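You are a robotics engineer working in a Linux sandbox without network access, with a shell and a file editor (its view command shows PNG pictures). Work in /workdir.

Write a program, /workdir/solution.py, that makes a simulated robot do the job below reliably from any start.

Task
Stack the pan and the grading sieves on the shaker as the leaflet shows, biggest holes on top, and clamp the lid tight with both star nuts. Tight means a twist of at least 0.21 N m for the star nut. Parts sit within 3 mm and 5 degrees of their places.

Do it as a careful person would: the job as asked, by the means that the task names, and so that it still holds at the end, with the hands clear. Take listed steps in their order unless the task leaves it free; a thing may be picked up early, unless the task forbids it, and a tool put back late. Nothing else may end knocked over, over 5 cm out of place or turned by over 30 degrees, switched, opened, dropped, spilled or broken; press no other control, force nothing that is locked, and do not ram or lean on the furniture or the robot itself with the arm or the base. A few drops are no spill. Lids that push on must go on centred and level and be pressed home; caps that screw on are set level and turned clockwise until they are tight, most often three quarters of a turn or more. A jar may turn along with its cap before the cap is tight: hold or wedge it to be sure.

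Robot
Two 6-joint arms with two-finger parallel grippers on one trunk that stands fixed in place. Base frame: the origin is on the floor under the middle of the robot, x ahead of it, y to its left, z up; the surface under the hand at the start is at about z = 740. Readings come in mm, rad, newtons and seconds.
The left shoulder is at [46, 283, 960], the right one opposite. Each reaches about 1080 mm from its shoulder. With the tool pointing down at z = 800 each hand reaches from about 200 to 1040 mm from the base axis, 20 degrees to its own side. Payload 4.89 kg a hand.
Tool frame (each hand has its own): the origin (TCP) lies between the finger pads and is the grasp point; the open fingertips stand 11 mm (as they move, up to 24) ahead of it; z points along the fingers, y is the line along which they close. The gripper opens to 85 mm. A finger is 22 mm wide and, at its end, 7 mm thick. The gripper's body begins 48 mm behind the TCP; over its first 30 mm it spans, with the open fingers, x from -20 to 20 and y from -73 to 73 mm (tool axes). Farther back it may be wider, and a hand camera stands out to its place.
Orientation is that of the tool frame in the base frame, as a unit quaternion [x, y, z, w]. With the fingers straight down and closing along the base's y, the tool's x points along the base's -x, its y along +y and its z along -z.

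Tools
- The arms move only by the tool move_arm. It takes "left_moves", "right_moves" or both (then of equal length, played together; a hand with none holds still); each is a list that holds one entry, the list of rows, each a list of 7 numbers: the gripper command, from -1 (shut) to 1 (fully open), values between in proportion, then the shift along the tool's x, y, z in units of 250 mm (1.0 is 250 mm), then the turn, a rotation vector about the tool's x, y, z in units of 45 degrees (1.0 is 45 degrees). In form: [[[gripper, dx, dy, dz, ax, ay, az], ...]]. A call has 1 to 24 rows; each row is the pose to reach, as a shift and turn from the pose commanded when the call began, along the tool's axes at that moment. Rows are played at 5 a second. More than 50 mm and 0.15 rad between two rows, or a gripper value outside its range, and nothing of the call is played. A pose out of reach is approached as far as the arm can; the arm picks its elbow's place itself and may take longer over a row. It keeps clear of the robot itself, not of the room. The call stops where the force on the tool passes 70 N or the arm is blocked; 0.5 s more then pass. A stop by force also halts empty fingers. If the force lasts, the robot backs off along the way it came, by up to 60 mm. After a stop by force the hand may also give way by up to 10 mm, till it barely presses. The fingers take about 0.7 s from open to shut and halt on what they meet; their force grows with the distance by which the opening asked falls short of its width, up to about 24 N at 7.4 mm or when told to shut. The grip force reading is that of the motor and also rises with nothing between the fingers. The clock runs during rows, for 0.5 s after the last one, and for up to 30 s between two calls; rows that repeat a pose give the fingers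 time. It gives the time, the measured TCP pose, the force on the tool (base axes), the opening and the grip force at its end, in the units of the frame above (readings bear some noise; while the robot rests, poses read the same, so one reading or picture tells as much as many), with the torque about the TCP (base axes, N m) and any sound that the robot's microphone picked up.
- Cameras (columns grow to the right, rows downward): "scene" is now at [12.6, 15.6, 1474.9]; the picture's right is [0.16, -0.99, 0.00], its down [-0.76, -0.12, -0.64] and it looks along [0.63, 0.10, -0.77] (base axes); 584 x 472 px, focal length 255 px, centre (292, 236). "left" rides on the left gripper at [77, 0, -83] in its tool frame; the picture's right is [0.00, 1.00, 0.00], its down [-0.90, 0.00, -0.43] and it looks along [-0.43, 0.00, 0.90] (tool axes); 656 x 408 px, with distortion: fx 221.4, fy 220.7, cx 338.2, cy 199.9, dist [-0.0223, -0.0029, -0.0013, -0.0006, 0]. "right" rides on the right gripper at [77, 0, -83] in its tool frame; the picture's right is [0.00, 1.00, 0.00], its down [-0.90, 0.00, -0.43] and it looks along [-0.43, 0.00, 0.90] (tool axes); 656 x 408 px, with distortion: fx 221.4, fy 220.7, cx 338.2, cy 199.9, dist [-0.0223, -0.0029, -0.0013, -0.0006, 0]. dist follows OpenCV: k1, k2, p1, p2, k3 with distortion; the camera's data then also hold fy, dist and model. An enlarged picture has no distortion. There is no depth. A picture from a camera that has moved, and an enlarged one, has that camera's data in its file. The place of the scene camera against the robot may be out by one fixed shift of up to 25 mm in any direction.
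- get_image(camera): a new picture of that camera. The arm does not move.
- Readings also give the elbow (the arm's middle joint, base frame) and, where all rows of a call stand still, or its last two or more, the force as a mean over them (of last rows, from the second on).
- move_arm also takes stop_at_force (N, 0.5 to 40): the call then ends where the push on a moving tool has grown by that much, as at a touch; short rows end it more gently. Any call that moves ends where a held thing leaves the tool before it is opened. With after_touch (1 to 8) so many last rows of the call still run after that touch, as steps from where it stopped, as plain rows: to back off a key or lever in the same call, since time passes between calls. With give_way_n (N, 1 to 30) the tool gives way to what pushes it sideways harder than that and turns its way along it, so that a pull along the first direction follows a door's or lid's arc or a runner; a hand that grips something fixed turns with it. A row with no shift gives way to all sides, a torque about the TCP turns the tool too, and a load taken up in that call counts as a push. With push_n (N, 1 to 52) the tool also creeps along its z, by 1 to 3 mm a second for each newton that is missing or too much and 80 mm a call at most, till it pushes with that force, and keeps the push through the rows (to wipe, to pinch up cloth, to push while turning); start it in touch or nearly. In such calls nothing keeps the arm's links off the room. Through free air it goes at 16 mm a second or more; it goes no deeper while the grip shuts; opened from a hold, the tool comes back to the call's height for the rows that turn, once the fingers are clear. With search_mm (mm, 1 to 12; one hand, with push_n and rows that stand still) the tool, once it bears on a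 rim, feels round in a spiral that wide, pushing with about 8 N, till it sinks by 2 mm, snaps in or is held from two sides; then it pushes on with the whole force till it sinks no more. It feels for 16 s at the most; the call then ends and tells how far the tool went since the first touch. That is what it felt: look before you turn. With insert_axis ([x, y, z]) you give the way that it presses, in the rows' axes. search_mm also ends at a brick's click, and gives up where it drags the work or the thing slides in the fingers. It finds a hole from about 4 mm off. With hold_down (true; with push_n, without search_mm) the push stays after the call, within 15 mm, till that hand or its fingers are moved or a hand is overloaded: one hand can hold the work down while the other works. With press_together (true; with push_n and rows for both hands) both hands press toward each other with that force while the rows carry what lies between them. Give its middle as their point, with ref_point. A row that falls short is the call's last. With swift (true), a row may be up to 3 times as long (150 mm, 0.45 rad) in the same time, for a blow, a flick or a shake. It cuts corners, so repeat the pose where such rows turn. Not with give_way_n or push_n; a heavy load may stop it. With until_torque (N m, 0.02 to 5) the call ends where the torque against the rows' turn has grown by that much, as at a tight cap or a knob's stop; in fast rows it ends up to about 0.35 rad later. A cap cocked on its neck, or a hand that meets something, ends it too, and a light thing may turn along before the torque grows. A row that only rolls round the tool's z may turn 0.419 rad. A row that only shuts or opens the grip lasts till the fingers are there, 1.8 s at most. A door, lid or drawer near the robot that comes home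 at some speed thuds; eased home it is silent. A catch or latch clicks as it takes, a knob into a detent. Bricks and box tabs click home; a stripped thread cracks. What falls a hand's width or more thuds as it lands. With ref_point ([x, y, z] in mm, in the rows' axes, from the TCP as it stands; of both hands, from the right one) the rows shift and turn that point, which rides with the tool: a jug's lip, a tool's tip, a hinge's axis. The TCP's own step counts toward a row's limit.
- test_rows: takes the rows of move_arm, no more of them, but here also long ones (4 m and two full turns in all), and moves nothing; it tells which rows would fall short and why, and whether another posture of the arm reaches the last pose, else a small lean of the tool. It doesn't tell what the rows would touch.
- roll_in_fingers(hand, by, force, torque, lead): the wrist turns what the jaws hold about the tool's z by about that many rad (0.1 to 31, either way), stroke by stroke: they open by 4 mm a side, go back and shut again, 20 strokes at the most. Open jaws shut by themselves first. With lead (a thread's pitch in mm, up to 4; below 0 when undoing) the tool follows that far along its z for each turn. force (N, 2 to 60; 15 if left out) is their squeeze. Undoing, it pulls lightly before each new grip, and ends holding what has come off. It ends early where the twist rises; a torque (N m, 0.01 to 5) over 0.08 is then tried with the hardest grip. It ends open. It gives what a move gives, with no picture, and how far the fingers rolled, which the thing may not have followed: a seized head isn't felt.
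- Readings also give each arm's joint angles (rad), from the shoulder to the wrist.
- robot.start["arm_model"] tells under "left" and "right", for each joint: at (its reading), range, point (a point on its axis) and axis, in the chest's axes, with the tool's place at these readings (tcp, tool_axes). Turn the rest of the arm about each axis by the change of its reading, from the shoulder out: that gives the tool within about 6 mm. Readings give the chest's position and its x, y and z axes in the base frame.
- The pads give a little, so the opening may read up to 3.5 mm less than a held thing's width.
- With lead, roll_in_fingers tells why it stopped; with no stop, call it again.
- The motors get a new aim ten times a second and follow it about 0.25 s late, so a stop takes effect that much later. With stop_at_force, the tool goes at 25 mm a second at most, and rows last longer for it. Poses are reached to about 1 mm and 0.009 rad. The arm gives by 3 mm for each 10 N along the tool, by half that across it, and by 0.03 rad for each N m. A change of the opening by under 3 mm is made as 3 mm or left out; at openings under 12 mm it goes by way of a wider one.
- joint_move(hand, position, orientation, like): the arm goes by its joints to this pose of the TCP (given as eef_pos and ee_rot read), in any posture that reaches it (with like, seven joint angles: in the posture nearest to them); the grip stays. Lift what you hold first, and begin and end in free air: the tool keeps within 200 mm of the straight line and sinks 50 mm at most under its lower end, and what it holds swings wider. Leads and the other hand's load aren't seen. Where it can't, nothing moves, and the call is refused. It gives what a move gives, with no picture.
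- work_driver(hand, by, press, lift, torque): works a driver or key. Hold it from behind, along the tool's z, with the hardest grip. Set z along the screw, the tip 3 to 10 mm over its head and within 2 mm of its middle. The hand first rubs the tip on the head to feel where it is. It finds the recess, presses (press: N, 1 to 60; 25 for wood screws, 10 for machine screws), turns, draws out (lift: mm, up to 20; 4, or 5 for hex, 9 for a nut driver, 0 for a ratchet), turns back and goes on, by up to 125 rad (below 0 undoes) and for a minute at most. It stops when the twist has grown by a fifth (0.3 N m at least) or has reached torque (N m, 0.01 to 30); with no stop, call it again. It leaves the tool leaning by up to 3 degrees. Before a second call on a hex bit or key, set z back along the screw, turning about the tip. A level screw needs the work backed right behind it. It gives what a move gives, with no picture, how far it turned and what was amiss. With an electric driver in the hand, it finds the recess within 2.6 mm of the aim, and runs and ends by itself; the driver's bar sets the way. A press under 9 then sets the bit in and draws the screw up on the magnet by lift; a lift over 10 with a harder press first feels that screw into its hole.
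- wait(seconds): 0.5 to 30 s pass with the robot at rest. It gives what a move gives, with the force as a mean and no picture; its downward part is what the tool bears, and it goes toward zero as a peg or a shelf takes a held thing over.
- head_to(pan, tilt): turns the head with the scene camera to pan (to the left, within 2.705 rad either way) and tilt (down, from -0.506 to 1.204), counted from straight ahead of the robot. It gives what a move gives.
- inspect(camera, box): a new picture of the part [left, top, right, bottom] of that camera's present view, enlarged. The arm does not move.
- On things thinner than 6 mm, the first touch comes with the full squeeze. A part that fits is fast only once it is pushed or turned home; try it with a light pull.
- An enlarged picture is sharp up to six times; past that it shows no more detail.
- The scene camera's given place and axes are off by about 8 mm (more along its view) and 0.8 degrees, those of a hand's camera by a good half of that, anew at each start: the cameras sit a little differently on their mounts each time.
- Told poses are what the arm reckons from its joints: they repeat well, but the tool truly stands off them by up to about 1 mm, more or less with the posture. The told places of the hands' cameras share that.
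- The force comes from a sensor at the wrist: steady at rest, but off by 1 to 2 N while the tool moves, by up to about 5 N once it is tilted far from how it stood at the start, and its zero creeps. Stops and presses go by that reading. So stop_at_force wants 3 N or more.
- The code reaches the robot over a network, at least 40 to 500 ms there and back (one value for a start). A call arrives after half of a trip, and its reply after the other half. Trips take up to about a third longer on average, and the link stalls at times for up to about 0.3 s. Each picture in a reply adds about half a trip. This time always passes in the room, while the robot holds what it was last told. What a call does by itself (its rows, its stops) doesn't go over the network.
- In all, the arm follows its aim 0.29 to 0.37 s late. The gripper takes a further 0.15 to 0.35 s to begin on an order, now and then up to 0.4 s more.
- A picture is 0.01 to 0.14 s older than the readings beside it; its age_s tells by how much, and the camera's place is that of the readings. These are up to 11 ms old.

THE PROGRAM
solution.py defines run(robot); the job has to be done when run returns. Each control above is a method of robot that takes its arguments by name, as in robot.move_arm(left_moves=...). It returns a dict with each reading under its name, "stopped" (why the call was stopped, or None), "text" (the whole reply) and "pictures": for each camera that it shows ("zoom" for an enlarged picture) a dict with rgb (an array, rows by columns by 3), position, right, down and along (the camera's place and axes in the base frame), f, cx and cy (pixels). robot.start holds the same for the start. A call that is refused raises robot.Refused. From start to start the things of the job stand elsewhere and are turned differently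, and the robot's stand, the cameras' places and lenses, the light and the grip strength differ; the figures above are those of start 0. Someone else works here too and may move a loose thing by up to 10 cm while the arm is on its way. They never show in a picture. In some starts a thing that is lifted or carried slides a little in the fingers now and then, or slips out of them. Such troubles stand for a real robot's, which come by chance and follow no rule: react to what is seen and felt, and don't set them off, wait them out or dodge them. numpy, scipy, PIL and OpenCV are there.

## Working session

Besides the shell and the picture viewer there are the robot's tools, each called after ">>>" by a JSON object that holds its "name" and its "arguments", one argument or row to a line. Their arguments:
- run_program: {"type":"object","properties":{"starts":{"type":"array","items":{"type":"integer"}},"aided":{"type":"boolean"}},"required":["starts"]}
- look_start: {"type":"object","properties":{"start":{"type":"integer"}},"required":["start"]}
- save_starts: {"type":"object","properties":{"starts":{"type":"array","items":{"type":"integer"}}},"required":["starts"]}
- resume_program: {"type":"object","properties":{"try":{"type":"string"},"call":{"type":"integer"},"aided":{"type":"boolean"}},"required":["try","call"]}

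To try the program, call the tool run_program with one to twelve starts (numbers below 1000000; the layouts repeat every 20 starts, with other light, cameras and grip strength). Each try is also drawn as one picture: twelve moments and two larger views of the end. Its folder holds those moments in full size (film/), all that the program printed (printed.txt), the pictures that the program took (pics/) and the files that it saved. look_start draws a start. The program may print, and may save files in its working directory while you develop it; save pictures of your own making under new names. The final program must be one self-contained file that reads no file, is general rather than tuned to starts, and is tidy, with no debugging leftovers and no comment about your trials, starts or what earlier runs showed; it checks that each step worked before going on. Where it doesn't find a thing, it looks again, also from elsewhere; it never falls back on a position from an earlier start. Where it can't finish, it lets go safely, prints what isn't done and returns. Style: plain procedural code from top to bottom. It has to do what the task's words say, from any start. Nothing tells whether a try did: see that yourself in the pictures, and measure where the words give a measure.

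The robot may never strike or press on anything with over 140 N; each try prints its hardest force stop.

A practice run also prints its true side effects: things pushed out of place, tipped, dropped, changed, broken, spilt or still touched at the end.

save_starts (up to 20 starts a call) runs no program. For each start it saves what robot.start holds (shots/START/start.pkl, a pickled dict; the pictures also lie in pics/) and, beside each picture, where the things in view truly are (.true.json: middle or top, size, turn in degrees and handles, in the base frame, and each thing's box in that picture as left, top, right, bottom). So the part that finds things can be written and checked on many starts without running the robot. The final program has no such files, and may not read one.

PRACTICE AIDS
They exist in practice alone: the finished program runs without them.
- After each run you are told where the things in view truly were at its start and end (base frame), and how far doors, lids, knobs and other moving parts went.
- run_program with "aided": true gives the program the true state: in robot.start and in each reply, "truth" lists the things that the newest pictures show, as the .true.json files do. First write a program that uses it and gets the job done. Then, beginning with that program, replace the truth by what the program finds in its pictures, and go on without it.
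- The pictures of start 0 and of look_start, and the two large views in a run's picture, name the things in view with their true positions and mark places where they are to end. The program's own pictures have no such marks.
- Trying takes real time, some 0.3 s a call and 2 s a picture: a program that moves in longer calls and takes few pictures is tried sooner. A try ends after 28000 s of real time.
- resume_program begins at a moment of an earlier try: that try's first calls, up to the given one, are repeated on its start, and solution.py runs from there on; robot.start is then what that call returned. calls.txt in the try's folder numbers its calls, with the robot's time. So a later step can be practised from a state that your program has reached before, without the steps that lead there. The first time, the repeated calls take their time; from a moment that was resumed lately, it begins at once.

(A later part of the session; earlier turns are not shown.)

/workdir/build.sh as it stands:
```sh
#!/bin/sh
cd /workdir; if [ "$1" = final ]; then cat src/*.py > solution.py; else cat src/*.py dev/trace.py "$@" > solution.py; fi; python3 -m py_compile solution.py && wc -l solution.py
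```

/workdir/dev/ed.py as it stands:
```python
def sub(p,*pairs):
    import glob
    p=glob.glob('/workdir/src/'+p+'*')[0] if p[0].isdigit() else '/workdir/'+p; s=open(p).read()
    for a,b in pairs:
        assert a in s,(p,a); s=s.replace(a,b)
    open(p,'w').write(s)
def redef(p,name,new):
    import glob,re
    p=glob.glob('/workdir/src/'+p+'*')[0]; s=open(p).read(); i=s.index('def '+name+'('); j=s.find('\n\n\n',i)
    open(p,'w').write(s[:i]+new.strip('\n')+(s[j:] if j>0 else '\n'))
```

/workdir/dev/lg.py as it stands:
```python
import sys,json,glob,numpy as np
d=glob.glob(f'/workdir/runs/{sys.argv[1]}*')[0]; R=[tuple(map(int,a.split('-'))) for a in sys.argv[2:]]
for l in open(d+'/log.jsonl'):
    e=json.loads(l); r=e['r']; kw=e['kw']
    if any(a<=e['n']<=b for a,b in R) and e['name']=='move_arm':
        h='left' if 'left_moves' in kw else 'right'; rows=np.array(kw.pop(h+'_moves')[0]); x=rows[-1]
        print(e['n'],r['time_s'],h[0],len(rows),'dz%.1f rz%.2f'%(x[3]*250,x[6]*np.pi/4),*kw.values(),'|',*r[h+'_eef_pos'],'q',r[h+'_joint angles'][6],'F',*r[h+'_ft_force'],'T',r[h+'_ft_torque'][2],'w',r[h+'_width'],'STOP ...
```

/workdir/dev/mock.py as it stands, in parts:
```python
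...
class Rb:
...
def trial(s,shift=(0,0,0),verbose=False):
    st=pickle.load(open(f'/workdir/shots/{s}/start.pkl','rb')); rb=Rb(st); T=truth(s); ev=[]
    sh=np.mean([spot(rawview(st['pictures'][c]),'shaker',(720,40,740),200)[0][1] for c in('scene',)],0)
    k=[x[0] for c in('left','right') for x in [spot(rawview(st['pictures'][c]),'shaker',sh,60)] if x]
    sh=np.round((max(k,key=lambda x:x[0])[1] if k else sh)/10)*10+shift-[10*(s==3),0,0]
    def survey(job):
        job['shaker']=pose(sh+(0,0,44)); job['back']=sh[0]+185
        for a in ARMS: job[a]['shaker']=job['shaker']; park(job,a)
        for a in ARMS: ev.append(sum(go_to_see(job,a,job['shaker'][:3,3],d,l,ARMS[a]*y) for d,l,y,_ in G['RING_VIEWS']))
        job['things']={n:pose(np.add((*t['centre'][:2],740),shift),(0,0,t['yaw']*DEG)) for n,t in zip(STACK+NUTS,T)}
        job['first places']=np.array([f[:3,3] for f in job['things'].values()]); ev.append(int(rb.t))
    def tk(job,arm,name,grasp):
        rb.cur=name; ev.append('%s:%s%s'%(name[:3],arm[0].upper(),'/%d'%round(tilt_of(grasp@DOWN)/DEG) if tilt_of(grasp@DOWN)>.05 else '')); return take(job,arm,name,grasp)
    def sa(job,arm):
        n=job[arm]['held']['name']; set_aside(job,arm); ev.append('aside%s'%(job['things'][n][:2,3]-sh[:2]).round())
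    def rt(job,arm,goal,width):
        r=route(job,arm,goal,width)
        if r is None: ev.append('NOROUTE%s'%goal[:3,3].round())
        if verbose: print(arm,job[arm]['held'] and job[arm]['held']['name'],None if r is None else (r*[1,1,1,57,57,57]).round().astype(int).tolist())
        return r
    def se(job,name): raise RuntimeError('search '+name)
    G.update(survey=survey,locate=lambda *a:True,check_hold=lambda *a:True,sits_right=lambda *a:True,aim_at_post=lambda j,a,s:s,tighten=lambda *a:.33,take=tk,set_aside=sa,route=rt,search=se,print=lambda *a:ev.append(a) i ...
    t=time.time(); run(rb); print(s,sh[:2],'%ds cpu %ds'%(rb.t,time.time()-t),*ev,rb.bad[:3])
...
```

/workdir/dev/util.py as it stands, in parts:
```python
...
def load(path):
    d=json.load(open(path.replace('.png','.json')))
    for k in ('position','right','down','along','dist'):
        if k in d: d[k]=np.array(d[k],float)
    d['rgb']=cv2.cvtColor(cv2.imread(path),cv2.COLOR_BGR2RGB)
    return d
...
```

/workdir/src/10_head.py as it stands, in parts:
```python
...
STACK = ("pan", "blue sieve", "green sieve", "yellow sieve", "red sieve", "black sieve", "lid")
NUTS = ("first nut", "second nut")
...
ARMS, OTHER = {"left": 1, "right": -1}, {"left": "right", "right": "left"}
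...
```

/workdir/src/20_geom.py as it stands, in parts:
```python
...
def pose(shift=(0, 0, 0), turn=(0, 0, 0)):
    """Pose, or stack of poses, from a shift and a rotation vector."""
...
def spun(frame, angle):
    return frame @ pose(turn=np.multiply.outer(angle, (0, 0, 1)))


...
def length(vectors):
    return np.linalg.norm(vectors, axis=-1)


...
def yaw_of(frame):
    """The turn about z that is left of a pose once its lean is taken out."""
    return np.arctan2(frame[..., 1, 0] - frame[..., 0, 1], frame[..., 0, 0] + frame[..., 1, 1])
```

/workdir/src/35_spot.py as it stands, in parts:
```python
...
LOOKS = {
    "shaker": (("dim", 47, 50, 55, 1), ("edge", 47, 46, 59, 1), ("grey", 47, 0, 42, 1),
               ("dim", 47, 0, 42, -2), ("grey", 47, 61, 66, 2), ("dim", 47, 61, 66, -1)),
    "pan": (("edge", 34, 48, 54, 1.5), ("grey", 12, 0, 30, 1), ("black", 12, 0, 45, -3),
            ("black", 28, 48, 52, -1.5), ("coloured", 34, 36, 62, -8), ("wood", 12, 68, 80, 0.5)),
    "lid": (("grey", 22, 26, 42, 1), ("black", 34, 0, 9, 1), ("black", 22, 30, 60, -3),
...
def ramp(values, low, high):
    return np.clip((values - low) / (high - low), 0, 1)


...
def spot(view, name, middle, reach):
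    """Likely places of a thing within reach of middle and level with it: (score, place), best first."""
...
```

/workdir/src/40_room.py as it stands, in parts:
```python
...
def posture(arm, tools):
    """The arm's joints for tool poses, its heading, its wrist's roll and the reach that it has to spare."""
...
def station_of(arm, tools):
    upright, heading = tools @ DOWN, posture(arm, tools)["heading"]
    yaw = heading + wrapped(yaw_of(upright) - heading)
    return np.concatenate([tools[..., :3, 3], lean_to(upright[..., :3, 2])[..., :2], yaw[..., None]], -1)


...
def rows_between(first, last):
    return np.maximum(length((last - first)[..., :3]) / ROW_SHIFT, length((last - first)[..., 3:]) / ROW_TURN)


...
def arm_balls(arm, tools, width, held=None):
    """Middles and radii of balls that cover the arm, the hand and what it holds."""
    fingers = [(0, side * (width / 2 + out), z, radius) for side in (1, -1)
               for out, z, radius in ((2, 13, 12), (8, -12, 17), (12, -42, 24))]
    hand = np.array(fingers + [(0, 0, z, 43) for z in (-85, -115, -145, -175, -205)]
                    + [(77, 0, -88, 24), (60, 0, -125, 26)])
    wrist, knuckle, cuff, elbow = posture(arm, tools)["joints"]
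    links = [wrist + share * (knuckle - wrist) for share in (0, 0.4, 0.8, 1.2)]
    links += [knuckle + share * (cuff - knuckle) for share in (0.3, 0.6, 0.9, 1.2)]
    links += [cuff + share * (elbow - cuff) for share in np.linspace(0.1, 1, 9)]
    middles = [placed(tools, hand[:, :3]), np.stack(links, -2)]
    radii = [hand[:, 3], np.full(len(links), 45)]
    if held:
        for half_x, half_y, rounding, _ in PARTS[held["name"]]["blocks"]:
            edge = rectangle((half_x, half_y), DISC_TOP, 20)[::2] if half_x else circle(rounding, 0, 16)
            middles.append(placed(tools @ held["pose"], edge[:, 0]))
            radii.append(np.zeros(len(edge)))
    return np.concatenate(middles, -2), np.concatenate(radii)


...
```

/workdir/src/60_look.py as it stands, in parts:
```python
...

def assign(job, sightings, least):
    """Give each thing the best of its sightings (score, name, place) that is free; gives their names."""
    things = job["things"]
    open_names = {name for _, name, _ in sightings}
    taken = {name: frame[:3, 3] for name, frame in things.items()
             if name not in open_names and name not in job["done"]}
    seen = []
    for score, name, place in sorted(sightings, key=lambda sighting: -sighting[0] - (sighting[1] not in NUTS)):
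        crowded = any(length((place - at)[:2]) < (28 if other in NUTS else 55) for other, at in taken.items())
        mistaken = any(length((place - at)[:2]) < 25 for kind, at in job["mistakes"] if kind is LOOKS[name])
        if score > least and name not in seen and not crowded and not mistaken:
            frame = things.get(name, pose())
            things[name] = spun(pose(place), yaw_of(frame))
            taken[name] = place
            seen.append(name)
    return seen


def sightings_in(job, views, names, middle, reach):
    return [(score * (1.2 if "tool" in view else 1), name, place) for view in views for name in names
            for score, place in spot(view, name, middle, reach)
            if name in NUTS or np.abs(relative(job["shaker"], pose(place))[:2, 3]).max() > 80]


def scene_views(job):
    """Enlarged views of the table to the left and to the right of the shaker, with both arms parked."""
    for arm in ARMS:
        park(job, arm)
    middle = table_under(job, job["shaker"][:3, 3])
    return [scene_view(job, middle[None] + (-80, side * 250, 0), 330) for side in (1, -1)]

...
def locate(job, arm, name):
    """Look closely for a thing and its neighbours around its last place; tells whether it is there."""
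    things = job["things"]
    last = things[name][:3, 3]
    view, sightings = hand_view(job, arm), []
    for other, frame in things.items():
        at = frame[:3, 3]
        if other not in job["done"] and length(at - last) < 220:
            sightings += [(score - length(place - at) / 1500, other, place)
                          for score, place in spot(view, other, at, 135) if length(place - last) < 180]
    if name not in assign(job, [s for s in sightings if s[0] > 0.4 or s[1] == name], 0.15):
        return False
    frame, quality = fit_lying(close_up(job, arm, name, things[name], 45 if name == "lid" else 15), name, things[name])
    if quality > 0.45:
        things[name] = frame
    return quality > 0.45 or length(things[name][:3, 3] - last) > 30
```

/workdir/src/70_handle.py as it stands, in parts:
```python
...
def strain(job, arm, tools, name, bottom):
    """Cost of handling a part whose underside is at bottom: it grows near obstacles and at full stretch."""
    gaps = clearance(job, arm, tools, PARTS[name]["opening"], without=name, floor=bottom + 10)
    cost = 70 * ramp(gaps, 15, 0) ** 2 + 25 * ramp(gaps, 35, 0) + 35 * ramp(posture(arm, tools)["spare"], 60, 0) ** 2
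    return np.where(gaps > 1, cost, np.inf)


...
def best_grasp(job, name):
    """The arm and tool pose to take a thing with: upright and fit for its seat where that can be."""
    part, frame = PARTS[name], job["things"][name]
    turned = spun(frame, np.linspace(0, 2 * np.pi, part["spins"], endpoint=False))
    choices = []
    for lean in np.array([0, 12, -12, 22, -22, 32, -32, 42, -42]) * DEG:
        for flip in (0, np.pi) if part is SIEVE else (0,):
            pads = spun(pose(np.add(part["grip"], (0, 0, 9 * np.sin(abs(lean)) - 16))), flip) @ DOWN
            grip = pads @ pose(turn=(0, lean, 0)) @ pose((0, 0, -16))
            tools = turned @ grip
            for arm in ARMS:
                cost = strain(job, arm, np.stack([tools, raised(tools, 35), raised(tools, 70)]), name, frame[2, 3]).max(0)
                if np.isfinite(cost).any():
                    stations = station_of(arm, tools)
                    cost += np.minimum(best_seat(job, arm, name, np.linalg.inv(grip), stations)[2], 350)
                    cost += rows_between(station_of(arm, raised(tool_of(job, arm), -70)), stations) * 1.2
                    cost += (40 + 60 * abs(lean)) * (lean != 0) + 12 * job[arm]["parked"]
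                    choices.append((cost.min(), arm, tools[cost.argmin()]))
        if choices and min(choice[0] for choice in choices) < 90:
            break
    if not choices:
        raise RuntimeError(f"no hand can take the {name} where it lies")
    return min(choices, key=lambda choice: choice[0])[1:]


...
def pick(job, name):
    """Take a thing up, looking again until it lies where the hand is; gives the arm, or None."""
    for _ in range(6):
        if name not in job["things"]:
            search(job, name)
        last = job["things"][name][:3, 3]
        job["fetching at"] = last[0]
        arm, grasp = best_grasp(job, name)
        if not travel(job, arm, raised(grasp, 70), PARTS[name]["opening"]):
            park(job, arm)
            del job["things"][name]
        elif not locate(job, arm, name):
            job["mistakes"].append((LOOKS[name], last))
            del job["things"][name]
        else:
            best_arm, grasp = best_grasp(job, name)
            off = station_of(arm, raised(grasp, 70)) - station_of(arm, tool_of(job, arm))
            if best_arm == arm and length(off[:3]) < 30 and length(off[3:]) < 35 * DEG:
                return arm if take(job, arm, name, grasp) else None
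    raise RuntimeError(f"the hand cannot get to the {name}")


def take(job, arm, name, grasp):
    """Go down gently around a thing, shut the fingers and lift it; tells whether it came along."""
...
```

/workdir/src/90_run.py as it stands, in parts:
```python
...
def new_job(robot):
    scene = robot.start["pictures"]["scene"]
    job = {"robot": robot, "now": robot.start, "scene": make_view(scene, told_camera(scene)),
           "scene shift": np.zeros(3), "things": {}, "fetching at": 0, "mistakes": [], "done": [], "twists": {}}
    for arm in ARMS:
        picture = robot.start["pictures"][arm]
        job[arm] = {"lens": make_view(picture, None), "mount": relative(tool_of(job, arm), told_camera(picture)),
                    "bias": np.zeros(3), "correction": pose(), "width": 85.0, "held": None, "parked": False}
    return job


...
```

```bash
cd /workdir; python3 dev/lg.py 012_start1 72-76; python3 dev/lg.py 012_start11 39-43 99-103; grep -A12 "left the tool" runs/012_start11/trace.txt | cut -c1-170;  grep -A10 "left the tool" runs/012_start1/trace.txt | cut -c1-170
```

```text
73 121.0 r 3 dz18.0 rz0.00 | 672.4 77.1 859.1 q 1.817 F 0.3 0.0 0.1 T 0.03 w 3.6 
74 123.3 r 8 dz11.7 rz0.00 4 | 673.7 77.9 849.0 q 1.815 F 0.2 -0.3 1.6 T 0.0 w 3.6 STOP
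75 125.1 r 3 dz0.0 rz0.00 | 673.7 77.9 849.0 q 1.815 F 0.3 -0.3 1.1 T 0.02 w 22.1 
76 126.4 r 3 dz-45.0 rz-0.00 | 673.9 78.0 894.2 q 1.815 F 0.0 0.0 0.0 T 0.0 w 22.1 
39 73.6 r 3 dz0.0 rz0.00 | 574.1 -264.5 774.8 q 2.4 F 0.2 0.1 0.7 T 0.02 w 4.0 
40 75.5 r 6 dz-70.0 rz0.00 | 573.5 -264.5 845.0 q 2.4 F 0.3 0.0 -1.6 T -0.01 w 4.0 
41 76.9 r 10 dz-5.9 rz-1.05 | 563.9 -124.2 846.4 q 2.225 F -0.3 -0.3 0.5 T 0.01 w 0.0 STOP
42 78.6 r 3 dz0.0 rz0.00 | 563.8 -124.3 846.3 q 2.225 F -0.1 -0.5 0.7 T 0.01 w 22.1 
43 80.2 r 4 dz-60.0 rz-0.00 | 563.8 -124.6 906.5 q 2.225 F 0.3 0.0 -0.5 T -0.02 w 22.1 
99 160.0 r 3 dz0.0 rz0.00 | 457.0 315.0 775.4 q 0.92 F 0.5 0.3 0.7 T 0.01 w 4.0 
100 161.9 r 6 dz-70.4 rz-0.00 | 456.7 314.8 846.3 q 0.913 F 0.2 0.3 -0.8 T 0.0 w 4.0 
101 164.3 r 12 dz-84.1 rz1.31 | 529.3 124.5 914.4 q 1.73 F -0.1 0.2 0.7 T 0.02 w 0.0 STOP
102 166.0 r 3 dz0.0 rz0.00 | 529.3 124.4 914.3 q 1.73 F -0.5 0.5 0.9 T 0.01 w 22.1 
103 167.5 r 4 dz-60.0 rz-0.00 | 529.2 124.4 974.4 q 1.73 F 0.0 -0.1 0.3 T -0.02 w 22.1 
  75.5 #41  ! stopped stopped in row 4 (right hand): the held thing left the tool; the commanded pose is now the
  76.9 #41  travel ( right <[547.7  77.2 847.4] y-74.9 t0.0>) -> False  
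  76.9 #41  > find_fallen ( right)
  80.2 #44   assign () -> (green sieve red sieve pan second nut) [('pan', 0.28), ('second nut', 0.83), ('red sieve', 0.69), ('green sieve', 0.83)] 
  80.2 #45   fit_thing (pan) -> (<[ 608.5 -258.1  740.7] y0.0 t0.0> 0.49) TRUE [607.0, -260.0] [740.0, 774.0] y-53.0 t0 
  80.2 #45   fit_thing (pan) -> (<[ 609.9 -266.   733. ] y-0.0 t2.2> 0.59) TRUE [607.0, -260.0] [740.0, 774.0] y-53.0 t0 
  80.2 #45   locate ( right pan) -> True  
  80.2 #45  find_fallen ( right) -> None  
  80.2 #45  best_grasp ( pan) -> (right <[ 565.2 -233.1  775.7] y-120.0 t0.0>)  
  82.7 #46  travel ( right <[ 565.2 -233.1  845.7] y-120.0 t0.0> 26) -> True  
  82.7 #47  assign () -> (pan second nut) [('second nut', 0.8), ('pan', 0.82)] 
  82.7 #48  fit_thing (pan) -> (<[ 607.6 -259.7  740.4] y0.1 t0.2> 0.81) TRUE [607.0, -260.0] [740.0, 774.0] y-53.0 t0 
  82.7 #48  locate ( right pan) -> True  
--
 161.9 #101  ! stopped stopped in row 9 (right hand): the held thing left the tool; the commanded pose is now the
 164.3 #101  travel ( right <[547.7  77.2 931.4] y-74.9 t0.0>) -> False  
 164.3 #101  > find_fallen ( right)
 167.5 #104   assign () -> (yellow sieve) [('yellow sieve', 0.69)] 
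 167.5 #105   fit_thing (yellow sieve) -> (<[533.3 213.8 741.8] y0.1 t0.2> 0.95) TRUE [533.0, 213.0] [740.0, 774.0] y144.0 t0 
 167.5 #105   locate ( right yellow sieve) -> True  
 167.5 #105  find_fallen ( right) -> None  
 167.5 #105  best_grasp ( yellow sieve) -> (right <[497.9 178.3 776.7] y-44.9 t0.2>)  
 170.3 #106  travel ( right <[497.9 178.3 846.7] y-44.9 t0.2> 26) -> True  
 170.3 #107  assign () -> (yellow sieve) [('yellow sieve', 0.93)] 
 170.3 #108  fit_thing (yellow sieve) -> (<[533.  214.2 741. ] y0.0 t0.0> 0.78) TRUE [533.0, 213.0] [740.0, 774.0] y144.0 t0 
 170.3 #108  locate ( right yellow sieve) -> True  
 170.3 #108  best_grasp ( yellow sieve) -> (right <[497.7 178.8 776. ] y-45.0 t0.0>)  
 135.3 #73  ! stopped stopped in row 6 (left hand): the held thing left the tool; the commanded pose is now the 
 137.0 #73  take ( left green sieve <[489.7 -78.  774.4] y-105.0 t0.3>) -> True z 844.6 F [-0.2, 0.5, 0.0] T 0.01 w 0.0 20.2 
 137.0 #73  > find_fallen ( left)
 140.5 #76   assign () -> (green sieve) [('green sieve', 0.91)] 
 140.5 #77   fit_thing (green sieve) -> (<[537.2 -90.4 740.1] y0.2 t0.3> 0.95) TRUE [537.0, -91.0] [740.0, 774.0] y-28.0 t0 
 140.5 #77   locate ( left green sieve) -> True  
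 140.5 #77  find_fallen ( left) -> None  
 140.5 #77  best_grasp ( green sieve) -> (left <[488.9 -77.4 775.1] y-104.8 t0.3>)  
 143.2 #78  travel ( left <[488.9 -77.4 845.1] y-104.8 t0.3> 26) -> True  
 143.2 #79  assign () -> (green sieve) [('green sieve', 0.89)] 
 143.2 #80  fit_thing (green sieve) -> (<[537.2 -90.2 739.8] y0.1 t0.3> 0.91) TRUE [537.0, -91.0] [740.0, 774.0] y-28.0 t0 
```

```bash
cd /workdir && grep -E "assign|best_grasp" runs/012_start3/trace.txt | cut -c1-200 | tail -24; cat > /tmp/t.py <<'E'
import sys; sys.path.insert(0,'/workdir/dev')
from mock import *
st=pickle.load(open('/workdir/shots/3/start.pkl','rb')); rb=Rb(st); job=new_job(rb)
job['shaker']=pose((818.5,39.9,783.3))
for a in ARMS: job[a]['shaker']=job['shaker']
job['done']=list(STACK); job['things']={'lid':spun(pose((820,40,952)),np.pi/2),'first nut':pose((892.5,-107,739.3)),'second nut':pose((826.5,-209,739.3))}
print(best_grasp(job,'first nut'))
E
python3 /tmp/t.py
```

```text
  56.5 #33  assign () -> (blue sieve green sieve yellow sieve pan black sieve red sieve lid first nut second nut) [('green sieve', 0.98), ('blue sieve', 1.07), ('red sieve', 0.77), ('lid', 0.6), ('bla
  56.5 #33  best_grasp ( pan) -> (right <[ 551.2 -296.8  774.3] y-135.0 t0.0>)  
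  64.9 #35  assign () -> (pan) [('pan', 0.71)] 
  64.9 #36  best_grasp ( pan) -> (right <[ 551.4 -286.9  775.2] y-134.9 t0.5>)  
  89.5 #50  best_grasp ( blue sieve) -> (right <[975.6   1.7 776.2] y-135.0 t42.0>)  
  94.0 #52  assign () -> (blue sieve) [('blue sieve', 0.84)] 
  94.0 #53  best_grasp ( blue sieve) -> (right <[970.6   6.2 776.7] y-135.0 t42.2>)  
 116.8 #66  best_grasp ( green sieve) -> (right <[ 640.2 -154.2  774.3] y-105.0 t0.0>)  
 119.8 #68  assign () -> (green sieve first nut) [('green sieve', 0.86), ('first nut', 0.56), ('second nut', 0.55)] 
 119.8 #69  best_grasp ( green sieve) -> (right <[ 639.8 -153.9  774.9] y-105.0 t0.0>)  
 139.9 #82  best_grasp ( yellow sieve) -> (left <[666.2 418.9 774.3] y60.0 t0.0>)  
 147.2 #85  assign () -> (yellow sieve black sieve) [('yellow sieve', 0.92), ('black sieve', 0.7)] 
 147.2 #86  best_grasp ( yellow sieve) -> (left <[676.6 414.9 775.2] y60.4 t0.3>)  
 167.9 #99  best_grasp ( red sieve) -> (right <[ 872.5 -425.1  774.3] y-90.0 t0.0>)  
 175.7 #102  assign () -> (red sieve) [('red sieve', 0.81)] 
 175.7 #103  best_grasp ( red sieve) -> (right <[ 865.1 -413.4  775.2] y-89.9 t0.1>)  
 197.6 #116  best_grasp ( black sieve) -> (left <[685.2 227.9 774.3] y-75.0 t0.0>)  
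 205.2 #119  assign () -> (black sieve) [('black sieve', 0.86)] 
 205.2 #120  best_grasp ( black sieve) -> (left <[685.6 231.8 775.3] y-75.1 t0.3>)  
 226.4 #133  best_grasp ( lid) -> (left <[922.5 384.9 774.3] y0.0 t0.0>)  
 231.3 #135  assign () -> (lid) [('lid', 0.45)] 
 231.3 #136  best_grasp ( lid) -> (left <[927.  380.2 775.2] y-13.9 t0.1>)  
('right', array([[  -0. ,   -1. ,    0. ,  892.5],
       [  -1. ,    0. ,    0. , -107. ],
       [  -0. ,    0. ,   -1. ,  766.3],
       [   0. ,    0. ,    0. ,    1. ]]))
```

```bash
cd /workdir/dev && python3 - <<'E'
from ed import *
sub('40',("""    fingers = [(0, side * (width / 2 + out), z, radius) for side in (1, -1)
               for out, z, radius in ((2, 13, 12), (8, -12, 17), (12, -42, 24))]
""","""    finger = ((6.5, 3.5, 18, 7), (-6.5, 3.5, 18, 7), (0, 4, 5, 12), (0, 8, -12, 17), (0, 12, -42, 24))
    fingers = [(x, side * (width / 2 + out), z, radius) for side in (1, -1) for x, out, z, radius in finger]
"""))
redef('60','assign','''
def assign(job, sightings, least):
    """Give each thing the best of its sightings (score, name, place) that is free; gives their names.

    Big things choose before the nuts, and things that lie where they lay before those that do not.
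    """
    things = job["things"]

    def rank(sighting):
        score, name, place = sighting
        stays = name in things and length(place - things[name][:3, 3]) < 25
        return score + 0.3 * stays + 2 * (name not in NUTS)

    open_names = {name for _, name, _ in sightings}
    taken = {name: frame[:3, 3] for name, frame in things.items()
             if name not in open_names and name not in job["done"]}
    seen = []
    for score, name, place in sorted(sightings, key=rank, reverse=True):
        crowded = any(length((place - at)[:2]) < (28 if other in NUTS else 55) for other, at in taken.items())
        mistaken = any(length((place - at)[:2]) < 25 for kind, at in job["mistakes"] if kind is LOOKS[name])
        if score > least and name not in seen and not crowded and not mistaken:
            frame = things.get(name, pose())
            things[name] = spun(pose(place), yaw_of(frame))
            taken[name] = place
            seen.append(name)
    for name in open_names.intersection(things).difference(seen):
        if any(length(things[name][:3, 3] - taken[other]) < 25 for other in seen):
            del things[name]
    return seen
''')
sub('60',("""    for other, frame in things.items():
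        at = frame[:3, 3]
        if other not in job["done"] and length(at - last) < 220:
            sightings += [(score - length(place - at) / 1500, other, place)
                          for score, place in spot(view, other, at, 135) if length(place - last) < 180]
""","""    for other, frame in things.items():
        at = frame[:3, 3]
        if other not in job["done"] and length(at - last) < 220:
            sightings += [(score, other, place) for score, place in spot(view, other, at, 135)]
"""))
sub('70',("""    cost = 70 * ramp(gaps, 15, 0) ** 2 + 25 * ramp(gaps, 35, 0) + 35 * ramp(posture(arm, tools)["spare"], 60, 0) ** 2
    return np.where(gaps > 1, cost, np.inf)
""","""    cost = 200 * ramp(gaps, 5, 0) + 70 * ramp(gaps, 15, 0) ** 2 + 25 * ramp(gaps, 35, 0)
    return np.where(gaps > 0, cost + 35 * ramp(posture(arm, tools)["spare"], 60, 0) ** 2, np.inf)
"""),
("""                    choices.append((cost.min(), arm""","""                    cost += sum(150 * (rows_between(station_of(arm, miss), stations) < 1.2) for miss in job["misses"])
                    choices.append((cost.min(), arm"""),
("""                return arm if take(job, arm, name, grasp) else None
""","""                if take(job, arm, name, grasp):
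                    return arm
                job["misses"].append(grasp)
                return None
"""))
sub('90',('"mistakes": [], ','"mistakes": [], "misses": [],\n           '))
E
python3 mock.py 2>&1 | cut -c1-170; cd ..; ./build.sh
```

```text
0 [670.  90.] 301s cpu 1s 6 6 50 pan:R blu:L gre:L yel:L red:R bla:R lid:L fir:R ('Stopped:', RuntimeError("the first nut's thread does not take")) []
1 [720. 130.] 299s cpu 1s 6 6 50 pan:R blu:L gre:L yel:L red:R bla:R lid:L fir:L ('Stopped:', RuntimeError("the first nut's thread does not take")) []
2 [760.  30.] 299s cpu 1s 6 6 50 pan:R blu:L gre:R yel:R red:R bla:R lid:L fir:L ('Stopped:', RuntimeError("the first nut's thread does not take")) []
3 [820.  40.] 304s cpu 1s 6 6 49 pan:R blu:R/42 gre:R yel:L red:R bla:L lid:L fir:R ('Stopped:', RuntimeError("the first nut's thread does not take")) []
4 [660.  90.] 291s cpu 1s 6 6 50 pan:R blu:L gre:L yel:L red:L bla:L lid:L fir:L ('Stopped:', RuntimeError("the first nut's thread does not take")) []
5 [670.  40.] 293s cpu 1s 6 6 50 pan:R blu:R gre:R yel:R red:R bla:R lid:L fir:R ('Stopped:', RuntimeError("the first nut's thread does not take")) []
6 [660. -70.] 299s cpu 1s 6 6 50 pan:R blu:R gre:R yel:L red:R bla:R lid:L fir:R ('Stopped:', RuntimeError("the first nut's thread does not take")) []
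7 [670.  50.] 313s cpu 2s 6 6 50 pan:R blu:L gre:L yel:L red:R bla:R lid:R fir:R/12 aside[-154.   35.] fir:R ('Stopped:', RuntimeError("the first nut's thread does not ta
8 [670.  90.] 306s cpu 1s 6 6 50 pan:R blu:L gre:R yel:L red:R bla:R lid:L fir:L ('Stopped:', RuntimeError("the first nut's thread does not take")) []
9 [760. 140.] 307s cpu 2s 6 6 50 pan:R blu:L gre:L yel:L red:R bla:R lid:L fir:R ('Stopped:', RuntimeError("the first nut's thread does not take")) []
10 [760.  90.] 301s cpu 1s 6 6 50 pan:R blu:R gre:R yel:L red:R bla:R lid:L fir:R ('Stopped:', RuntimeError("the first nut's thread does not take")) []
11 [720.  90.] 294s cpu 1s 6 6 50 pan:R blu:R gre:R yel:R red:R bla:L lid:L fir:R ('Stopped:', RuntimeError("the first nut's thread does not take")) []
12 [670.  50.] 294s cpu 1s 6 6 50 pan:R blu:R gre:R yel:R red:R bla:R lid:L fir:R ('Stopped:', RuntimeError("the first nut's thread does not take")) []
13 [780.   0.] 317s cpu 1s 6 6 49 pan:R blu:L gre:L yel:L red:R bla:R lid:L fir:L/32 aside[-183.   47.] fir:L ('Stopped:', RuntimeError("the first nut's thread does not t
14 [770.  90.] 316s cpu 1s 6 6 50 pan:R blu:L gre:L yel:L red:R/12 bla:R lid:L fir:L/22 aside[-175.   25.] fir:L ('Stopped:', RuntimeError("the first nut's thread does no
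15 [670.   0.] 300s cpu 1s 6 6 50 pan:R blu:R gre:R yel:L red:R bla:R lid:L fir:L ('Stopped:', RuntimeError("the first nut's thread does not take")) []
16 [610. -60.] 288s cpu 1s 6 6 50 pan:R blu:R gre:R yel:R red:R bla:R lid:L fir:R ('Stopped:', RuntimeError("the first nut's thread does not take")) []
17 [620.  40.] 291s cpu 1s 6 6 50 pan:R blu:L gre:L yel:L red:L bla:L lid:L fir:L ('Stopped:', RuntimeError("the first nut's thread does not take")) []
18 [720. 100.] 301s cpu 1s 6 6 50 pan:R blu:L gre:L yel:L red:R bla:R lid:L fir:R ('Stopped:', RuntimeError("the first nut's thread does not take")) []
19 [620.  40.] 292s cpu 1s 6 6 50 pan:R blu:L gre:L yel:L red:L bla:L lid:L fir:L ('Stopped:', RuntimeError("the first nut's thread does not take")) []
1362 solution.py
```

```bash
cd /workdir/dev && python3 - <<'E'
from ed import *
sub('dev/mock.py',("tighten=lambda *a:.33,","tighten=lambda *a:.33,start_thread=lambda *a:0,close_up=lambda *a:0,fit_thing=lambda v,n,g,*a:(g,1),"),
("sh=np.round((max(k,key=lambda x:x[0])[1] if k else sh)/10)*10+shift-[10*(s==3),0,0]","sh=np.round(((max(k,key=lambda x:x[0])[1] if k else sh)-[20,40,40])/50)*50+[20,40,40]+shift"))
E
python3 mock.py 2>&1 | cut -c1-170
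```

```text
0 [670.  90.] 443s cpu 2s 6 6 50 pan:R blu:L gre:L yel:L red:R bla:R lid:L fir:R sec:R []
1 [720. 140.] 458s cpu 1s 6 6 51 pan:R blu:L gre:L yel:L red:R bla:R lid:L fir:L sec:L/12 aside[-129. -172.] sec:L []
2 [770.  40.] 437s cpu 1s 6 6 50 pan:R blu:L gre:R yel:R red:R bla:R lid:L fir:L sec:L []
3 [820.  40.] 478s cpu 2s 6 6 49 pan:R blu:R/42 gre:R yel:L red:R bla:L lid:L fir:R sec:R aside[-189. -125.] sec:L []
4 [670.  90.] 450s cpu 2s 6 6 50 pan:R blu:L gre:L yel:L red:L bla:L lid:L fir:L sec:L/32 aside[-155.  -22.] sec:L []
5 [670.  40.] 436s cpu 1s 6 6 50 pan:R blu:R gre:R yel:R red:R bla:R lid:L fir:R sec:R []
6 [670. -60.] 440s cpu 1s 6 6 50 pan:R blu:R gre:R yel:L red:R bla:R lid:L fir:R sec:R []
7 [670.  40.] 455s cpu 2s 6 6 50 pan:R blu:L gre:L yel:L red:R bla:R lid:R fir:R/12 aside[-154.   45.] fir:R sec:R []
8 [670.  90.] 463s cpu 1s 6 6 50 pan:R blu:L gre:R yel:L red:R bla:R lid:L fir:L sec:R []
9 [770. 140.] 482s cpu 2s 6 6 50 pan:R blu:L gre:L yel:L red:R bla:R lid:L fir:R sec:R aside[-144. -228.] sec:L []
10 [770.  90.] 458s cpu 1s 6 6 50 pan:R blu:R gre:R yel:L red:R bla:R lid:L fir:R sec:L []
11 [720.  90.] 307s cpu 1s 6 6 50 pan:R blu:R gre:R yel:R red:R bla:L lid:L fir:R ('Stopped:', RuntimeError('search second nut')) []
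12 [670.  40.] 437s cpu 2s 6 6 50 pan:R blu:R gre:R yel:R red:R bla:R lid:L fir:R sec:R []
13 [770. -10.] 472s cpu 1s 6 6 49 pan:R blu:L gre:L yel:L red:R bla:R lid:L fir:L/32 aside[-173.   57.] fir:L sec:R []
14 [770.  90.] 474s cpu 1s 6 6 50 pan:R blu:L gre:L yel:L red:R/12 bla:R lid:L fir:L/22 aside[-175.   25.] fir:L sec:R []
15 [670. -10.] 454s cpu 1s 6 6 50 pan:R blu:R gre:R yel:L red:R bla:R lid:L fir:L sec:R []
16 [620. -60.] 440s cpu 1s 6 6 50 pan:R blu:L gre:L yel:L red:R bla:R lid:L fir:R sec:R []
17 [620.  40.] 445s cpu 1s 6 6 50 pan:R blu:L gre:L yel:L red:L bla:L lid:L fir:L sec:R []
18 [720.  90.] 457s cpu 1s 6 6 50 pan:R blu:L gre:L yel:L red:R bla:R lid:L fir:R sec:L []
19 [620.  40.] 447s cpu 1s 6 6 50 pan:R blu:L gre:L yel:L red:L bla:L lid:L fir:L sec:R []
```

>>> {"name": "run_program", "arguments": {
  "starts": [2,3,4,5,6,7,8,9,10,12,13,14],
  "aided": true
}}

```text
start 2: the program ran to its end; ended at 572 s after 290 calls; force stops 0; side effects: none; picture: runs/013_start2/film.png
truly, at the start (base frame, mm): catch pan middle [606.0, -312.0, 757.0], turned -173.0 degrees; grading sieve middle [902.0, 135.0, 757.0], turned -131.0 degrees; grading sieve middle [816.0, -169.0, 757.0], turned 73.0 degrees; grading sieve middle [614.0, 317.0, 757.0], turned -155.0 degrees; grading sieve middle [897.0, -331.0, 757.0], turned 74.0 degrees; grading sieve middle [580.0, 174.0, 757.0], turned 174.0 degrees; clamp lid middle [839.0, 456.0, 760.0], turned -140.0 degrees; star nut middle [764.0, 225.0, 750.0], turned 123.0 degrees; star nut middle [609.0, 81.0, 750.0], turned 85.0 degrees
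truly, at the end (base frame, mm): catch pan middle [770.0, 39.0, 801.0], turned -125.0 degrees; grading sieve middle [770.0, 39.0, 829.0], turned -72.0 degrees; grading sieve middle [770.0, 38.0, 857.0], turned 75.0 degrees; grading sieve middle [770.0, 39.0, 885.0], turned -170.0 degrees; grading sieve middle [770.0, 39.0, 913.0], turned 134.0 degrees; grading sieve middle [770.0, 40.0, 941.0], turned 145.0 degrees; clamp lid middle [770.0, 40.0, 973.0], turned -90.0 degrees; star nut middle [770.0, 110.0, 980.0], turned 148.0 degrees; star nut middle [770.0, -30.0, 980.0], turned 42.0 degrees
The first nut holds 0.32 N m.
The second nut holds 0.36 N m.
real 1181 s, cpu 29 s

start 3: the program ran to its end; ended at 564 s after 285 calls; force stops 0; side effects: none; picture: runs/013_start3/film.png
truly, at the start (base frame, mm): catch pan middle [587.0, -323.0, 757.0], turned -89.0 degrees; grading sieve middle [1015.0, -21.0, 757.0], turned -124.0 degrees; grading sieve middle [689.0, -167.0, 757.0], turned -34.0 degrees; grading sieve middle [720.0, 391.0, 757.0], turned -2.0 degrees; grading sieve middle [916.0, -414.0, 757.0], turned 73.0 degrees; grading sieve middle [734.0, 245.0, 757.0], turned -125.0 degrees; clamp lid middle [926.0, 381.0, 760.0], turned -14.0 degrees; star nut middle [896.0, -109.0, 750.0], turned 75.0 degrees; star nut middle [828.0, -206.0, 750.0], turned 143.0 degrees
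truly, at the end (base frame, mm): catch pan middle [820.0, 40.0, 801.0], turned -29.0 degrees; grading sieve middle [820.0, 40.0, 829.0], turned -112.0 degrees; grading sieve middle [820.0, 40.0, 857.0], turned -3.0 degrees; grading sieve middle [819.0, 40.0, 885.0], turned 13.0 degrees; grading sieve middle [819.0, 40.0, 913.0], turned 89.0 degrees; grading sieve middle [820.0, 39.0, 941.0], turned -153.0 degrees; clamp lid middle [820.0, 40.0, 973.0], turned -90.0 degrees; star nut middle [820.0, -30.0, 980.0], turned 56.0 degrees; star nut middle [820.0, 110.0, 980.0], turned 107.0 degrees
The first nut holds 0.44 N m.
The second nut holds 0.35 N m.
real 991 s, cpu 30 s

start 4: the program ran to its end; ended at 390 s after 189 calls; force stops 0; side effects: none; picture: runs/013_start4/film.png
truly, at the start (base frame, mm): catch pan middle [608.0, -362.0, 757.0], turned -168.0 degrees; grading sieve middle [727.0, 261.0, 757.0], turned -25.0 degrees; grading sieve middle [588.0, -109.0, 757.0], turned 162.0 degrees; grading sieve middle [466.0, 397.0, 757.0], turned -127.0 degrees; grading sieve middle [888.0, -29.0, 757.0], turned 119.0 degrees; grading sieve middle [519.0, 132.0, 757.0], turned 95.0 degrees; clamp lid middle [751.0, 411.0, 760.0], turned -8.0 degrees; star nut middle [525.0, 2.0, 750.0], turned 108.0 degrees; star nut middle [764.0, 70.0, 750.0], turned -119.0 degrees
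truly, at the end (base frame, mm): catch pan middle [670.0, 90.0, 801.0], turned -107.0 degrees; grading sieve middle [669.0, 90.0, 829.0], turned -10.0 degrees; grading sieve middle [669.0, 90.0, 857.0], turned -168.0 degrees; grading sieve middle [669.0, 90.0, 885.0], turned -173.0 degrees; grading sieve middle [668.0, 89.0, 913.0], turned 162.0 degrees; grading sieve middle [669.0, 89.0, 941.0], turned 79.0 degrees; clamp lid middle [670.0, 89.0, 973.0], turned -91.0 degrees; star nut middle [670.0, 20.0, 980.0], turned -123.0 degrees; star nut middle [764.0, 70.0, 750.0], turned -119.0 degrees
Stopped: no hand can take the second nut where it lies
Not done: the first nut is not tight.
Not done: the second nut is not in its place.
real 594 s, cpu 26 s

start 5: the program ran to its end; ended at 135 s after 69 calls; force stops 0; side effects: none; picture: runs/013_start5/film.png
truly, at the start (base frame, mm): catch pan middle [523.0, -321.0, 757.0], turned 167.0 degrees; grading sieve middle [819.0, 61.0, 757.0], turned 155.0 degrees; grading sieve middle [479.0, -36.0, 757.0], turned -147.0 degrees; grading sieve middle [413.0, 343.0, 757.0], turned 166.0 degrees; grading sieve middle [682.0, -398.0, 757.0], turned -10.0 degrees; grading sieve middle [514.0, 183.0, 757.0], turned -71.0 degrees; clamp lid middle [704.0, 369.0, 760.0], turned 18.0 degrees; star nut middle [746.0, -121.0, 750.0], turned 139.0 degrees; star nut middle [817.0, -68.0, 750.0], turned 54.0 degrees
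truly, at the end (base frame, mm): catch pan middle [670.0, 39.0, 792.0], turned -144.0 degrees; grading sieve middle [819.0, 61.0, 757.0], turned 155.0 degrees; grading sieve middle [479.0, -36.0, 757.0], turned -147.0 degrees; grading sieve middle [413.0, 343.0, 757.0], turned 166.0 degrees; grading sieve middle [682.0, -398.0, 757.0], turned -10.0 degrees; grading sieve middle [514.0, 183.0, 757.0], turned -71.0 degrees; clamp lid middle [704.0, 369.0, 760.0], turned 18.0 degrees; star nut middle [746.0, -121.0, 750.0], turned 139.0 degrees; star nut middle [817.0, -68.0, 750.0], turned 54.0 degrees
Stopped: no hand can take the pan where it lies
Not done: the pan is not in its place.
Not done: the blue sieve is not in its place.
Not done: the green sieve is not in its place.
Not done: the yellow sieve is not in its place.
Not done: the red sieve is not in its place.
Not done: the black sieve is not in its place.
Not done: the lid is not in its place.
Not done: the first nut is not in its place.
Not done: the second nut is not in its place.
real 243 s, cpu 17 s

start 6: the program ran to its end; ended at 540 s after 291 calls; force stops 0; side effects: none; picture: runs/013_start6/film.png
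truly, at the start (base frame, mm): catch pan middle [480.0, -463.0, 757.0], turned -91.0 degrees; grading sieve middle [472.0, -63.0, 757.0], turned 77.0 degrees; grading sieve middle [494.0, -209.0, 757.0], turned -161.0 degrees; grading sieve middle [631.0, 327.0, 757.0], turned 174.0 degrees; grading sieve middle [802.0, -396.0, 757.0], turned 67.0 degrees; grading sieve middle [508.0, 84.0, 757.0], turned -82.0 degrees; clamp lid middle [772.0, 171.0, 760.0], turned 79.0 degrees; star nut middle [797.0, -277.0, 750.0], turned -1.0 degrees; star nut middle [625.0, -309.0, 750.0], turned 128.0 degrees
truly, at the end (base frame, mm): catch pan middle [670.0, -60.0, 801.0], turned -31.0 degrees; grading sieve middle [670.0, -60.0, 829.0], turned 62.0 degrees; grading sieve middle [670.0, -60.0, 857.0], turned -130.0 degrees; grading sieve middle [669.0, -59.0, 885.0], turned -154.0 degrees; grading sieve middle [670.0, -59.0, 913.0], turned 79.0 degrees; grading sieve middle [670.0, -59.0, 941.0], turned -82.0 degrees; clamp lid middle [671.0, -59.0, 973.0], turned 90.0 degrees; star nut middle [670.0, -130.0, 980.0], turned 23.0 degrees; star nut middle [670.0, 10.0, 980.0], turned 71.0 degrees
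The first nut holds 0.44 N m.
The second nut holds 0.34 N m.
real 996 s, cpu 31 s

start 7: the program ran to its end; ended at 544 s after 224 calls; force stops 0; side effects: none; picture: runs/013_start7/film.png
truly, at the start (base frame, mm): catch pan middle [550.0, -326.0, 757.0], turned -99.0 degrees; grading sieve middle [778.0, 208.0, 757.0], turned 83.0 degrees; grading sieve middle [568.0, -181.0, 757.0], turned -62.0 degrees; grading sieve middle [435.0, 418.0, 757.0], turned 42.0 degrees; grading sieve middle [784.0, -323.0, 757.0], turned -169.0 degrees; grading sieve middle [478.0, 6.0, 757.0], turned -4.0 degrees; clamp lid middle [591.0, 242.0, 760.0], turned 102.0 degrees; star nut middle [797.0, 50.0, 750.0], turned -107.0 degrees; star nut middle [779.0, -168.0, 750.0], turned -54.0 degrees
truly, at the end (base frame, mm): catch pan middle [521.0, -8.0, 757.0], turned -50.0 degrees; grading sieve middle [521.0, -8.0, 785.0], turned 132.0 degrees; grading sieve middle [877.0, 86.0, 792.0], turned -72.0 degrees; grading sieve middle [908.0, 98.0, 792.0], turned -73.0 degrees; grading sieve middle [990.0, 140.0, 757.0], turned 41.0 degrees; grading sieve middle [648.0, 32.0, 807.0], turned 3.0 degrees; clamp lid middle [591.0, 242.0, 760.0], turned 102.0 degrees; star nut middle [787.0, 22.0, 753.0], turned -155.0 degrees; star nut middle [779.0, -168.0, 750.0], turned -54.0 degrees
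Stopped: no hand can take the black sieve where it lies
Not done: the black sieve is not in its place.
Not done: the lid is not in its place.
Not done: the first nut is not in its place.
Not done: the second nut is not in its place.
real 1577 s, cpu 30 s

start 8: the program ran to its end; ended at 601 s after 276 calls; force stops 0; side effects: none; picture: runs/013_start8/film.png
truly, at the start (base frame, mm): catch pan middle [564.0, -285.0, 757.0], turned 121.0 degrees; grading sieve middle [685.0, 283.0, 757.0], turned -144.0 degrees; grading sieve middle [724.0, -115.0, 757.0], turned 100.0 degrees; grading sieve middle [485.0, 481.0, 757.0], turned -18.0 degrees; grading sieve middle [818.0, -272.0, 757.0], turned -145.0 degrees; grading sieve middle [505.0, 267.0, 757.0], turned -140.0 degrees; clamp lid middle [761.0, 445.0, 760.0], turned -17.0 degrees; star nut middle [861.0, 37.0, 750.0], turned 147.0 degrees; star nut middle [776.0, 0.0, 750.0], turned 1.0 degrees
truly, at the end (base frame, mm): catch pan middle [670.0, 90.0, 801.0], turned 178.0 degrees; grading sieve middle [670.0, 89.0, 829.0], turned -124.0 degrees; grading sieve middle [670.0, 89.0, 857.0], turned 99.0 degrees; grading sieve middle [670.0, 89.0, 885.0], turned -63.0 degrees; grading sieve middle [670.0, 89.0, 913.0], turned -147.0 degrees; grading sieve middle [669.0, 89.0, 941.0], turned -171.0 degrees; clamp lid middle [669.0, 90.0, 973.0], turned -90.0 degrees; star nut middle [670.0, 20.0, 980.0], turned 140.0 degrees; star nut middle [670.0, 160.0, 980.0], turned -11.0 degrees
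The first nut holds 0.32 N m.
The second nut holds 0.34 N m.
real 1075 s, cpu 29 s

start 9: the program ran to its end; ended at 584 s after 284 calls; force stops 0; side effects: none; picture: runs/013_start9/film.png
truly, at the start (base frame, mm): catch pan middle [622.0, -273.0, 757.0], turned 179.0 degrees; grading sieve middle [958.0, 105.0, 757.0], turned 13.0 degrees; grading sieve middle [655.0, -130.0, 757.0], turned -51.0 degrees; grading sieve middle [582.0, 470.0, 757.0], turned -62.0 degrees; grading sieve middle [963.0, -153.0, 757.0], turned -4.0 degrees; grading sieve middle [634.0, 281.0, 757.0], turned -148.0 degrees; clamp lid middle [834.0, 439.0, 760.0], turned 4.0 degrees; star nut middle [820.0, -57.0, 750.0], turned 166.0 degrees; star nut middle [764.0, -174.0, 750.0], turned 69.0 degrees
truly, at the end (base frame, mm): catch pan middle [770.0, 139.0, 801.0], turned -120.0 degrees; grading sieve middle [770.0, 139.0, 829.0], turned 41.0 degrees; grading sieve middle [769.0, 139.0, 857.0], turned -7.0 degrees; grading sieve middle [768.0, 140.0, 885.0], turned -108.0 degrees; grading sieve middle [769.0, 140.0, 913.0], turned -5.0 degrees; grading sieve middle [769.0, 140.0, 941.0], turned -162.0 degrees; clamp lid middle [769.0, 139.0, 973.0], turned 90.0 degrees; star nut middle [770.0, 70.0, 980.0], turned -132.0 degrees; star nut middle [770.0, 210.0, 980.0], turned 76.0 degrees
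The first nut holds 0.32 N m.
The second nut holds 0.63 N m.
real 1006 s, cpu 29 s

start 10: the program ran to its end; ended at 646 s after 315 calls; force stops 0; side effects: none; picture: runs/013_start10/film.png
truly, at the start (base frame, mm): catch pan middle [502.0, -252.0, 757.0], turned 15.0 degrees; grading sieve middle [862.0, -77.0, 757.0], turned -142.0 degrees; grading sieve middle [482.0, -1.0, 757.0], turned 102.0 degrees; grading sieve middle [561.0, 388.0, 757.0], turned 28.0 degrees; grading sieve middle [909.0, -254.0, 757.0], turned 114.0 degrees; grading sieve middle [576.0, 155.0, 757.0], turned 74.0 degrees; clamp lid middle [867.0, 391.0, 760.0], turned -3.0 degrees; star nut middle [718.0, -77.0, 750.0], turned 145.0 degrees; star nut middle [630.0, -176.0, 750.0], turned 52.0 degrees
truly, at the end (base frame, mm): catch pan middle [770.0, 89.0, 801.0], turned 76.0 degrees; grading sieve middle [770.0, 89.0, 829.0], turned -112.0 degrees; grading sieve middle [770.0, 89.0, 857.0], turned 132.0 degrees; grading sieve middle [770.0, 89.0, 885.0], turned -2.0 degrees; grading sieve middle [770.0, 89.0, 913.0], turned 135.0 degrees; grading sieve middle [770.0, 89.0, 941.0], turned 59.0 degrees; clamp lid middle [771.0, 90.0, 973.0], turned 90.0 degrees; star nut middle [770.0, 160.0, 980.0], turned 97.0 degrees; star nut middle [770.0, 20.0, 980.0], turned 101.0 degrees
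The first nut holds 0.35 N m.
The second nut holds 0.47 N m.
real 1110 s, cpu 33 s

start 12: the program ran to its end; ended at 526 s after 269 calls; force stops 0; side effects: none; picture: runs/013_start12/film.png
truly, at the start (base frame, mm): catch pan middle [669.0, -362.0, 757.0], turned -118.0 degrees; grading sieve middle [818.0, -24.0, 757.0], turned 39.0 degrees; grading sieve middle [506.0, 37.0, 757.0], turned -148.0 degrees; grading sieve middle [505.0, 379.0, 757.0], turned 63.0 degrees; grading sieve middle [514.0, -168.0, 757.0], turned 87.0 degrees; grading sieve middle [523.0, 239.0, 757.0], turned 91.0 degrees; clamp lid middle [714.0, 322.0, 760.0], turned 176.0 degrees; star nut middle [797.0, -245.0, 750.0], turned 123.0 degrees; star nut middle [621.0, -130.0, 750.0], turned -142.0 degrees
truly, at the end (base frame, mm): catch pan middle [671.0, 40.0, 801.0], turned -58.0 degrees; grading sieve middle [670.0, 40.0, 829.0], turned -22.0 degrees; grading sieve middle [670.0, 40.0, 857.0], turned -162.0 degrees; grading sieve middle [670.0, 40.0, 885.0], turned 19.0 degrees; grading sieve middle [670.0, 40.0, 913.0], turned 116.0 degrees; grading sieve middle [670.0, 40.0, 941.0], turned 105.0 degrees; clamp lid middle [670.0, 41.0, 973.0], turned 90.0 degrees; star nut middle [670.0, -30.0, 980.0], turned -161.0 degrees; star nut middle [670.0, 110.0, 980.0], turned 129.0 degrees
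The first nut holds 0.35 N m.
The second nut holds 0.48 N m.
real 1022 s, cpu 28 s

start 13: the program ran to its end; ended at 690 s after 300 calls; force stops 0; side effects: none; picture: runs/013_start13/film.png
truly, at the start (base frame, mm): catch pan middle [611.0, -412.0, 757.0], turned 1.0 degrees; grading sieve middle [855.0, 204.0, 757.0], turned -123.0 degrees; grading sieve middle [563.0, -223.0, 757.0], turned 1.0 degrees; grading sieve middle [525.0, 256.0, 757.0], turned -80.0 degrees; grading sieve middle [909.0, -257.0, 757.0], turned -167.0 degrees; grading sieve middle [685.0, 168.0, 757.0], turned -19.0 degrees; clamp lid middle [826.0, 410.0, 760.0], turned -105.0 degrees; star nut middle [897.0, -21.0, 750.0], turned 113.0 degrees; star nut middle [633.0, -58.0, 750.0], turned -52.0 degrees
truly, at the end (base frame, mm): catch pan middle [771.0, -10.0, 801.0], turned 62.0 degrees; grading sieve middle [771.0, -10.0, 829.0], turned -106.0 degrees; grading sieve middle [771.0, -9.0, 857.0], turned 28.0 degrees; grading sieve middle [771.0, -10.0, 885.0], turned -124.0 degrees; grading sieve middle [770.0, -10.0, 913.0], turned -131.0 degrees; grading sieve middle [770.0, -11.0, 941.0], turned -50.0 degrees; clamp lid middle [770.0, -11.0, 973.0], turned -90.0 degrees; star nut middle [770.0, 60.0, 980.0], turned 98.0 degrees; star nut middle [770.0, -80.0, 980.0], turned -72.0 degrees
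The first nut holds 0.36 N m.
The second nut holds 0.37 N m.
real 1174 s, cpu 34 s

start 14: the program ran to its end; ended at 574 s after 289 calls; force stops 0; side effects: none; picture: runs/013_start14/film.png
truly, at the start (base frame, mm): catch pan middle [713.0, -242.0, 757.0], turned -35.0 degrees; grading sieve middle [876.0, 353.0, 757.0], turned 163.0 degrees; grading sieve middle [582.0, -12.0, 757.0], turned -129.0 degrees; grading sieve middle [659.0, 459.0, 757.0], turned 7.0 degrees; grading sieve middle [980.0, -90.0, 757.0], turned -1.0 degrees; grading sieve middle [602.0, 178.0, 757.0], turned -38.0 degrees; clamp lid middle [842.0, 537.0, 760.0], turned -117.0 degrees; star nut middle [956.0, 156.0, 750.0], turned 172.0 degrees; star nut middle [851.0, -88.0, 750.0], turned -128.0 degrees
truly, at the end (base frame, mm): catch pan middle [770.0, 90.0, 801.0], turned 10.0 degrees; grading sieve middle [770.0, 91.0, 829.0], turned 163.0 degrees; grading sieve middle [770.0, 90.0, 857.0], turned -99.0 degrees; grading sieve middle [770.0, 90.0, 885.0], turned -54.0 degrees; grading sieve middle [770.0, 90.0, 913.0], turned 14.0 degrees; grading sieve middle [770.0, 90.0, 941.0], turned -24.0 degrees; clamp lid middle [770.0, 91.0, 973.0], turned -90.0 degrees; star nut middle [770.0, 160.0, 980.0], turned 97.0 degrees; star nut middle [770.0, 20.0, 980.0], turned -71.0 degrees
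The first nut holds 0.35 N m.
The second nut holds 0.48 N m.
real 1029 s, cpu 31 s
```

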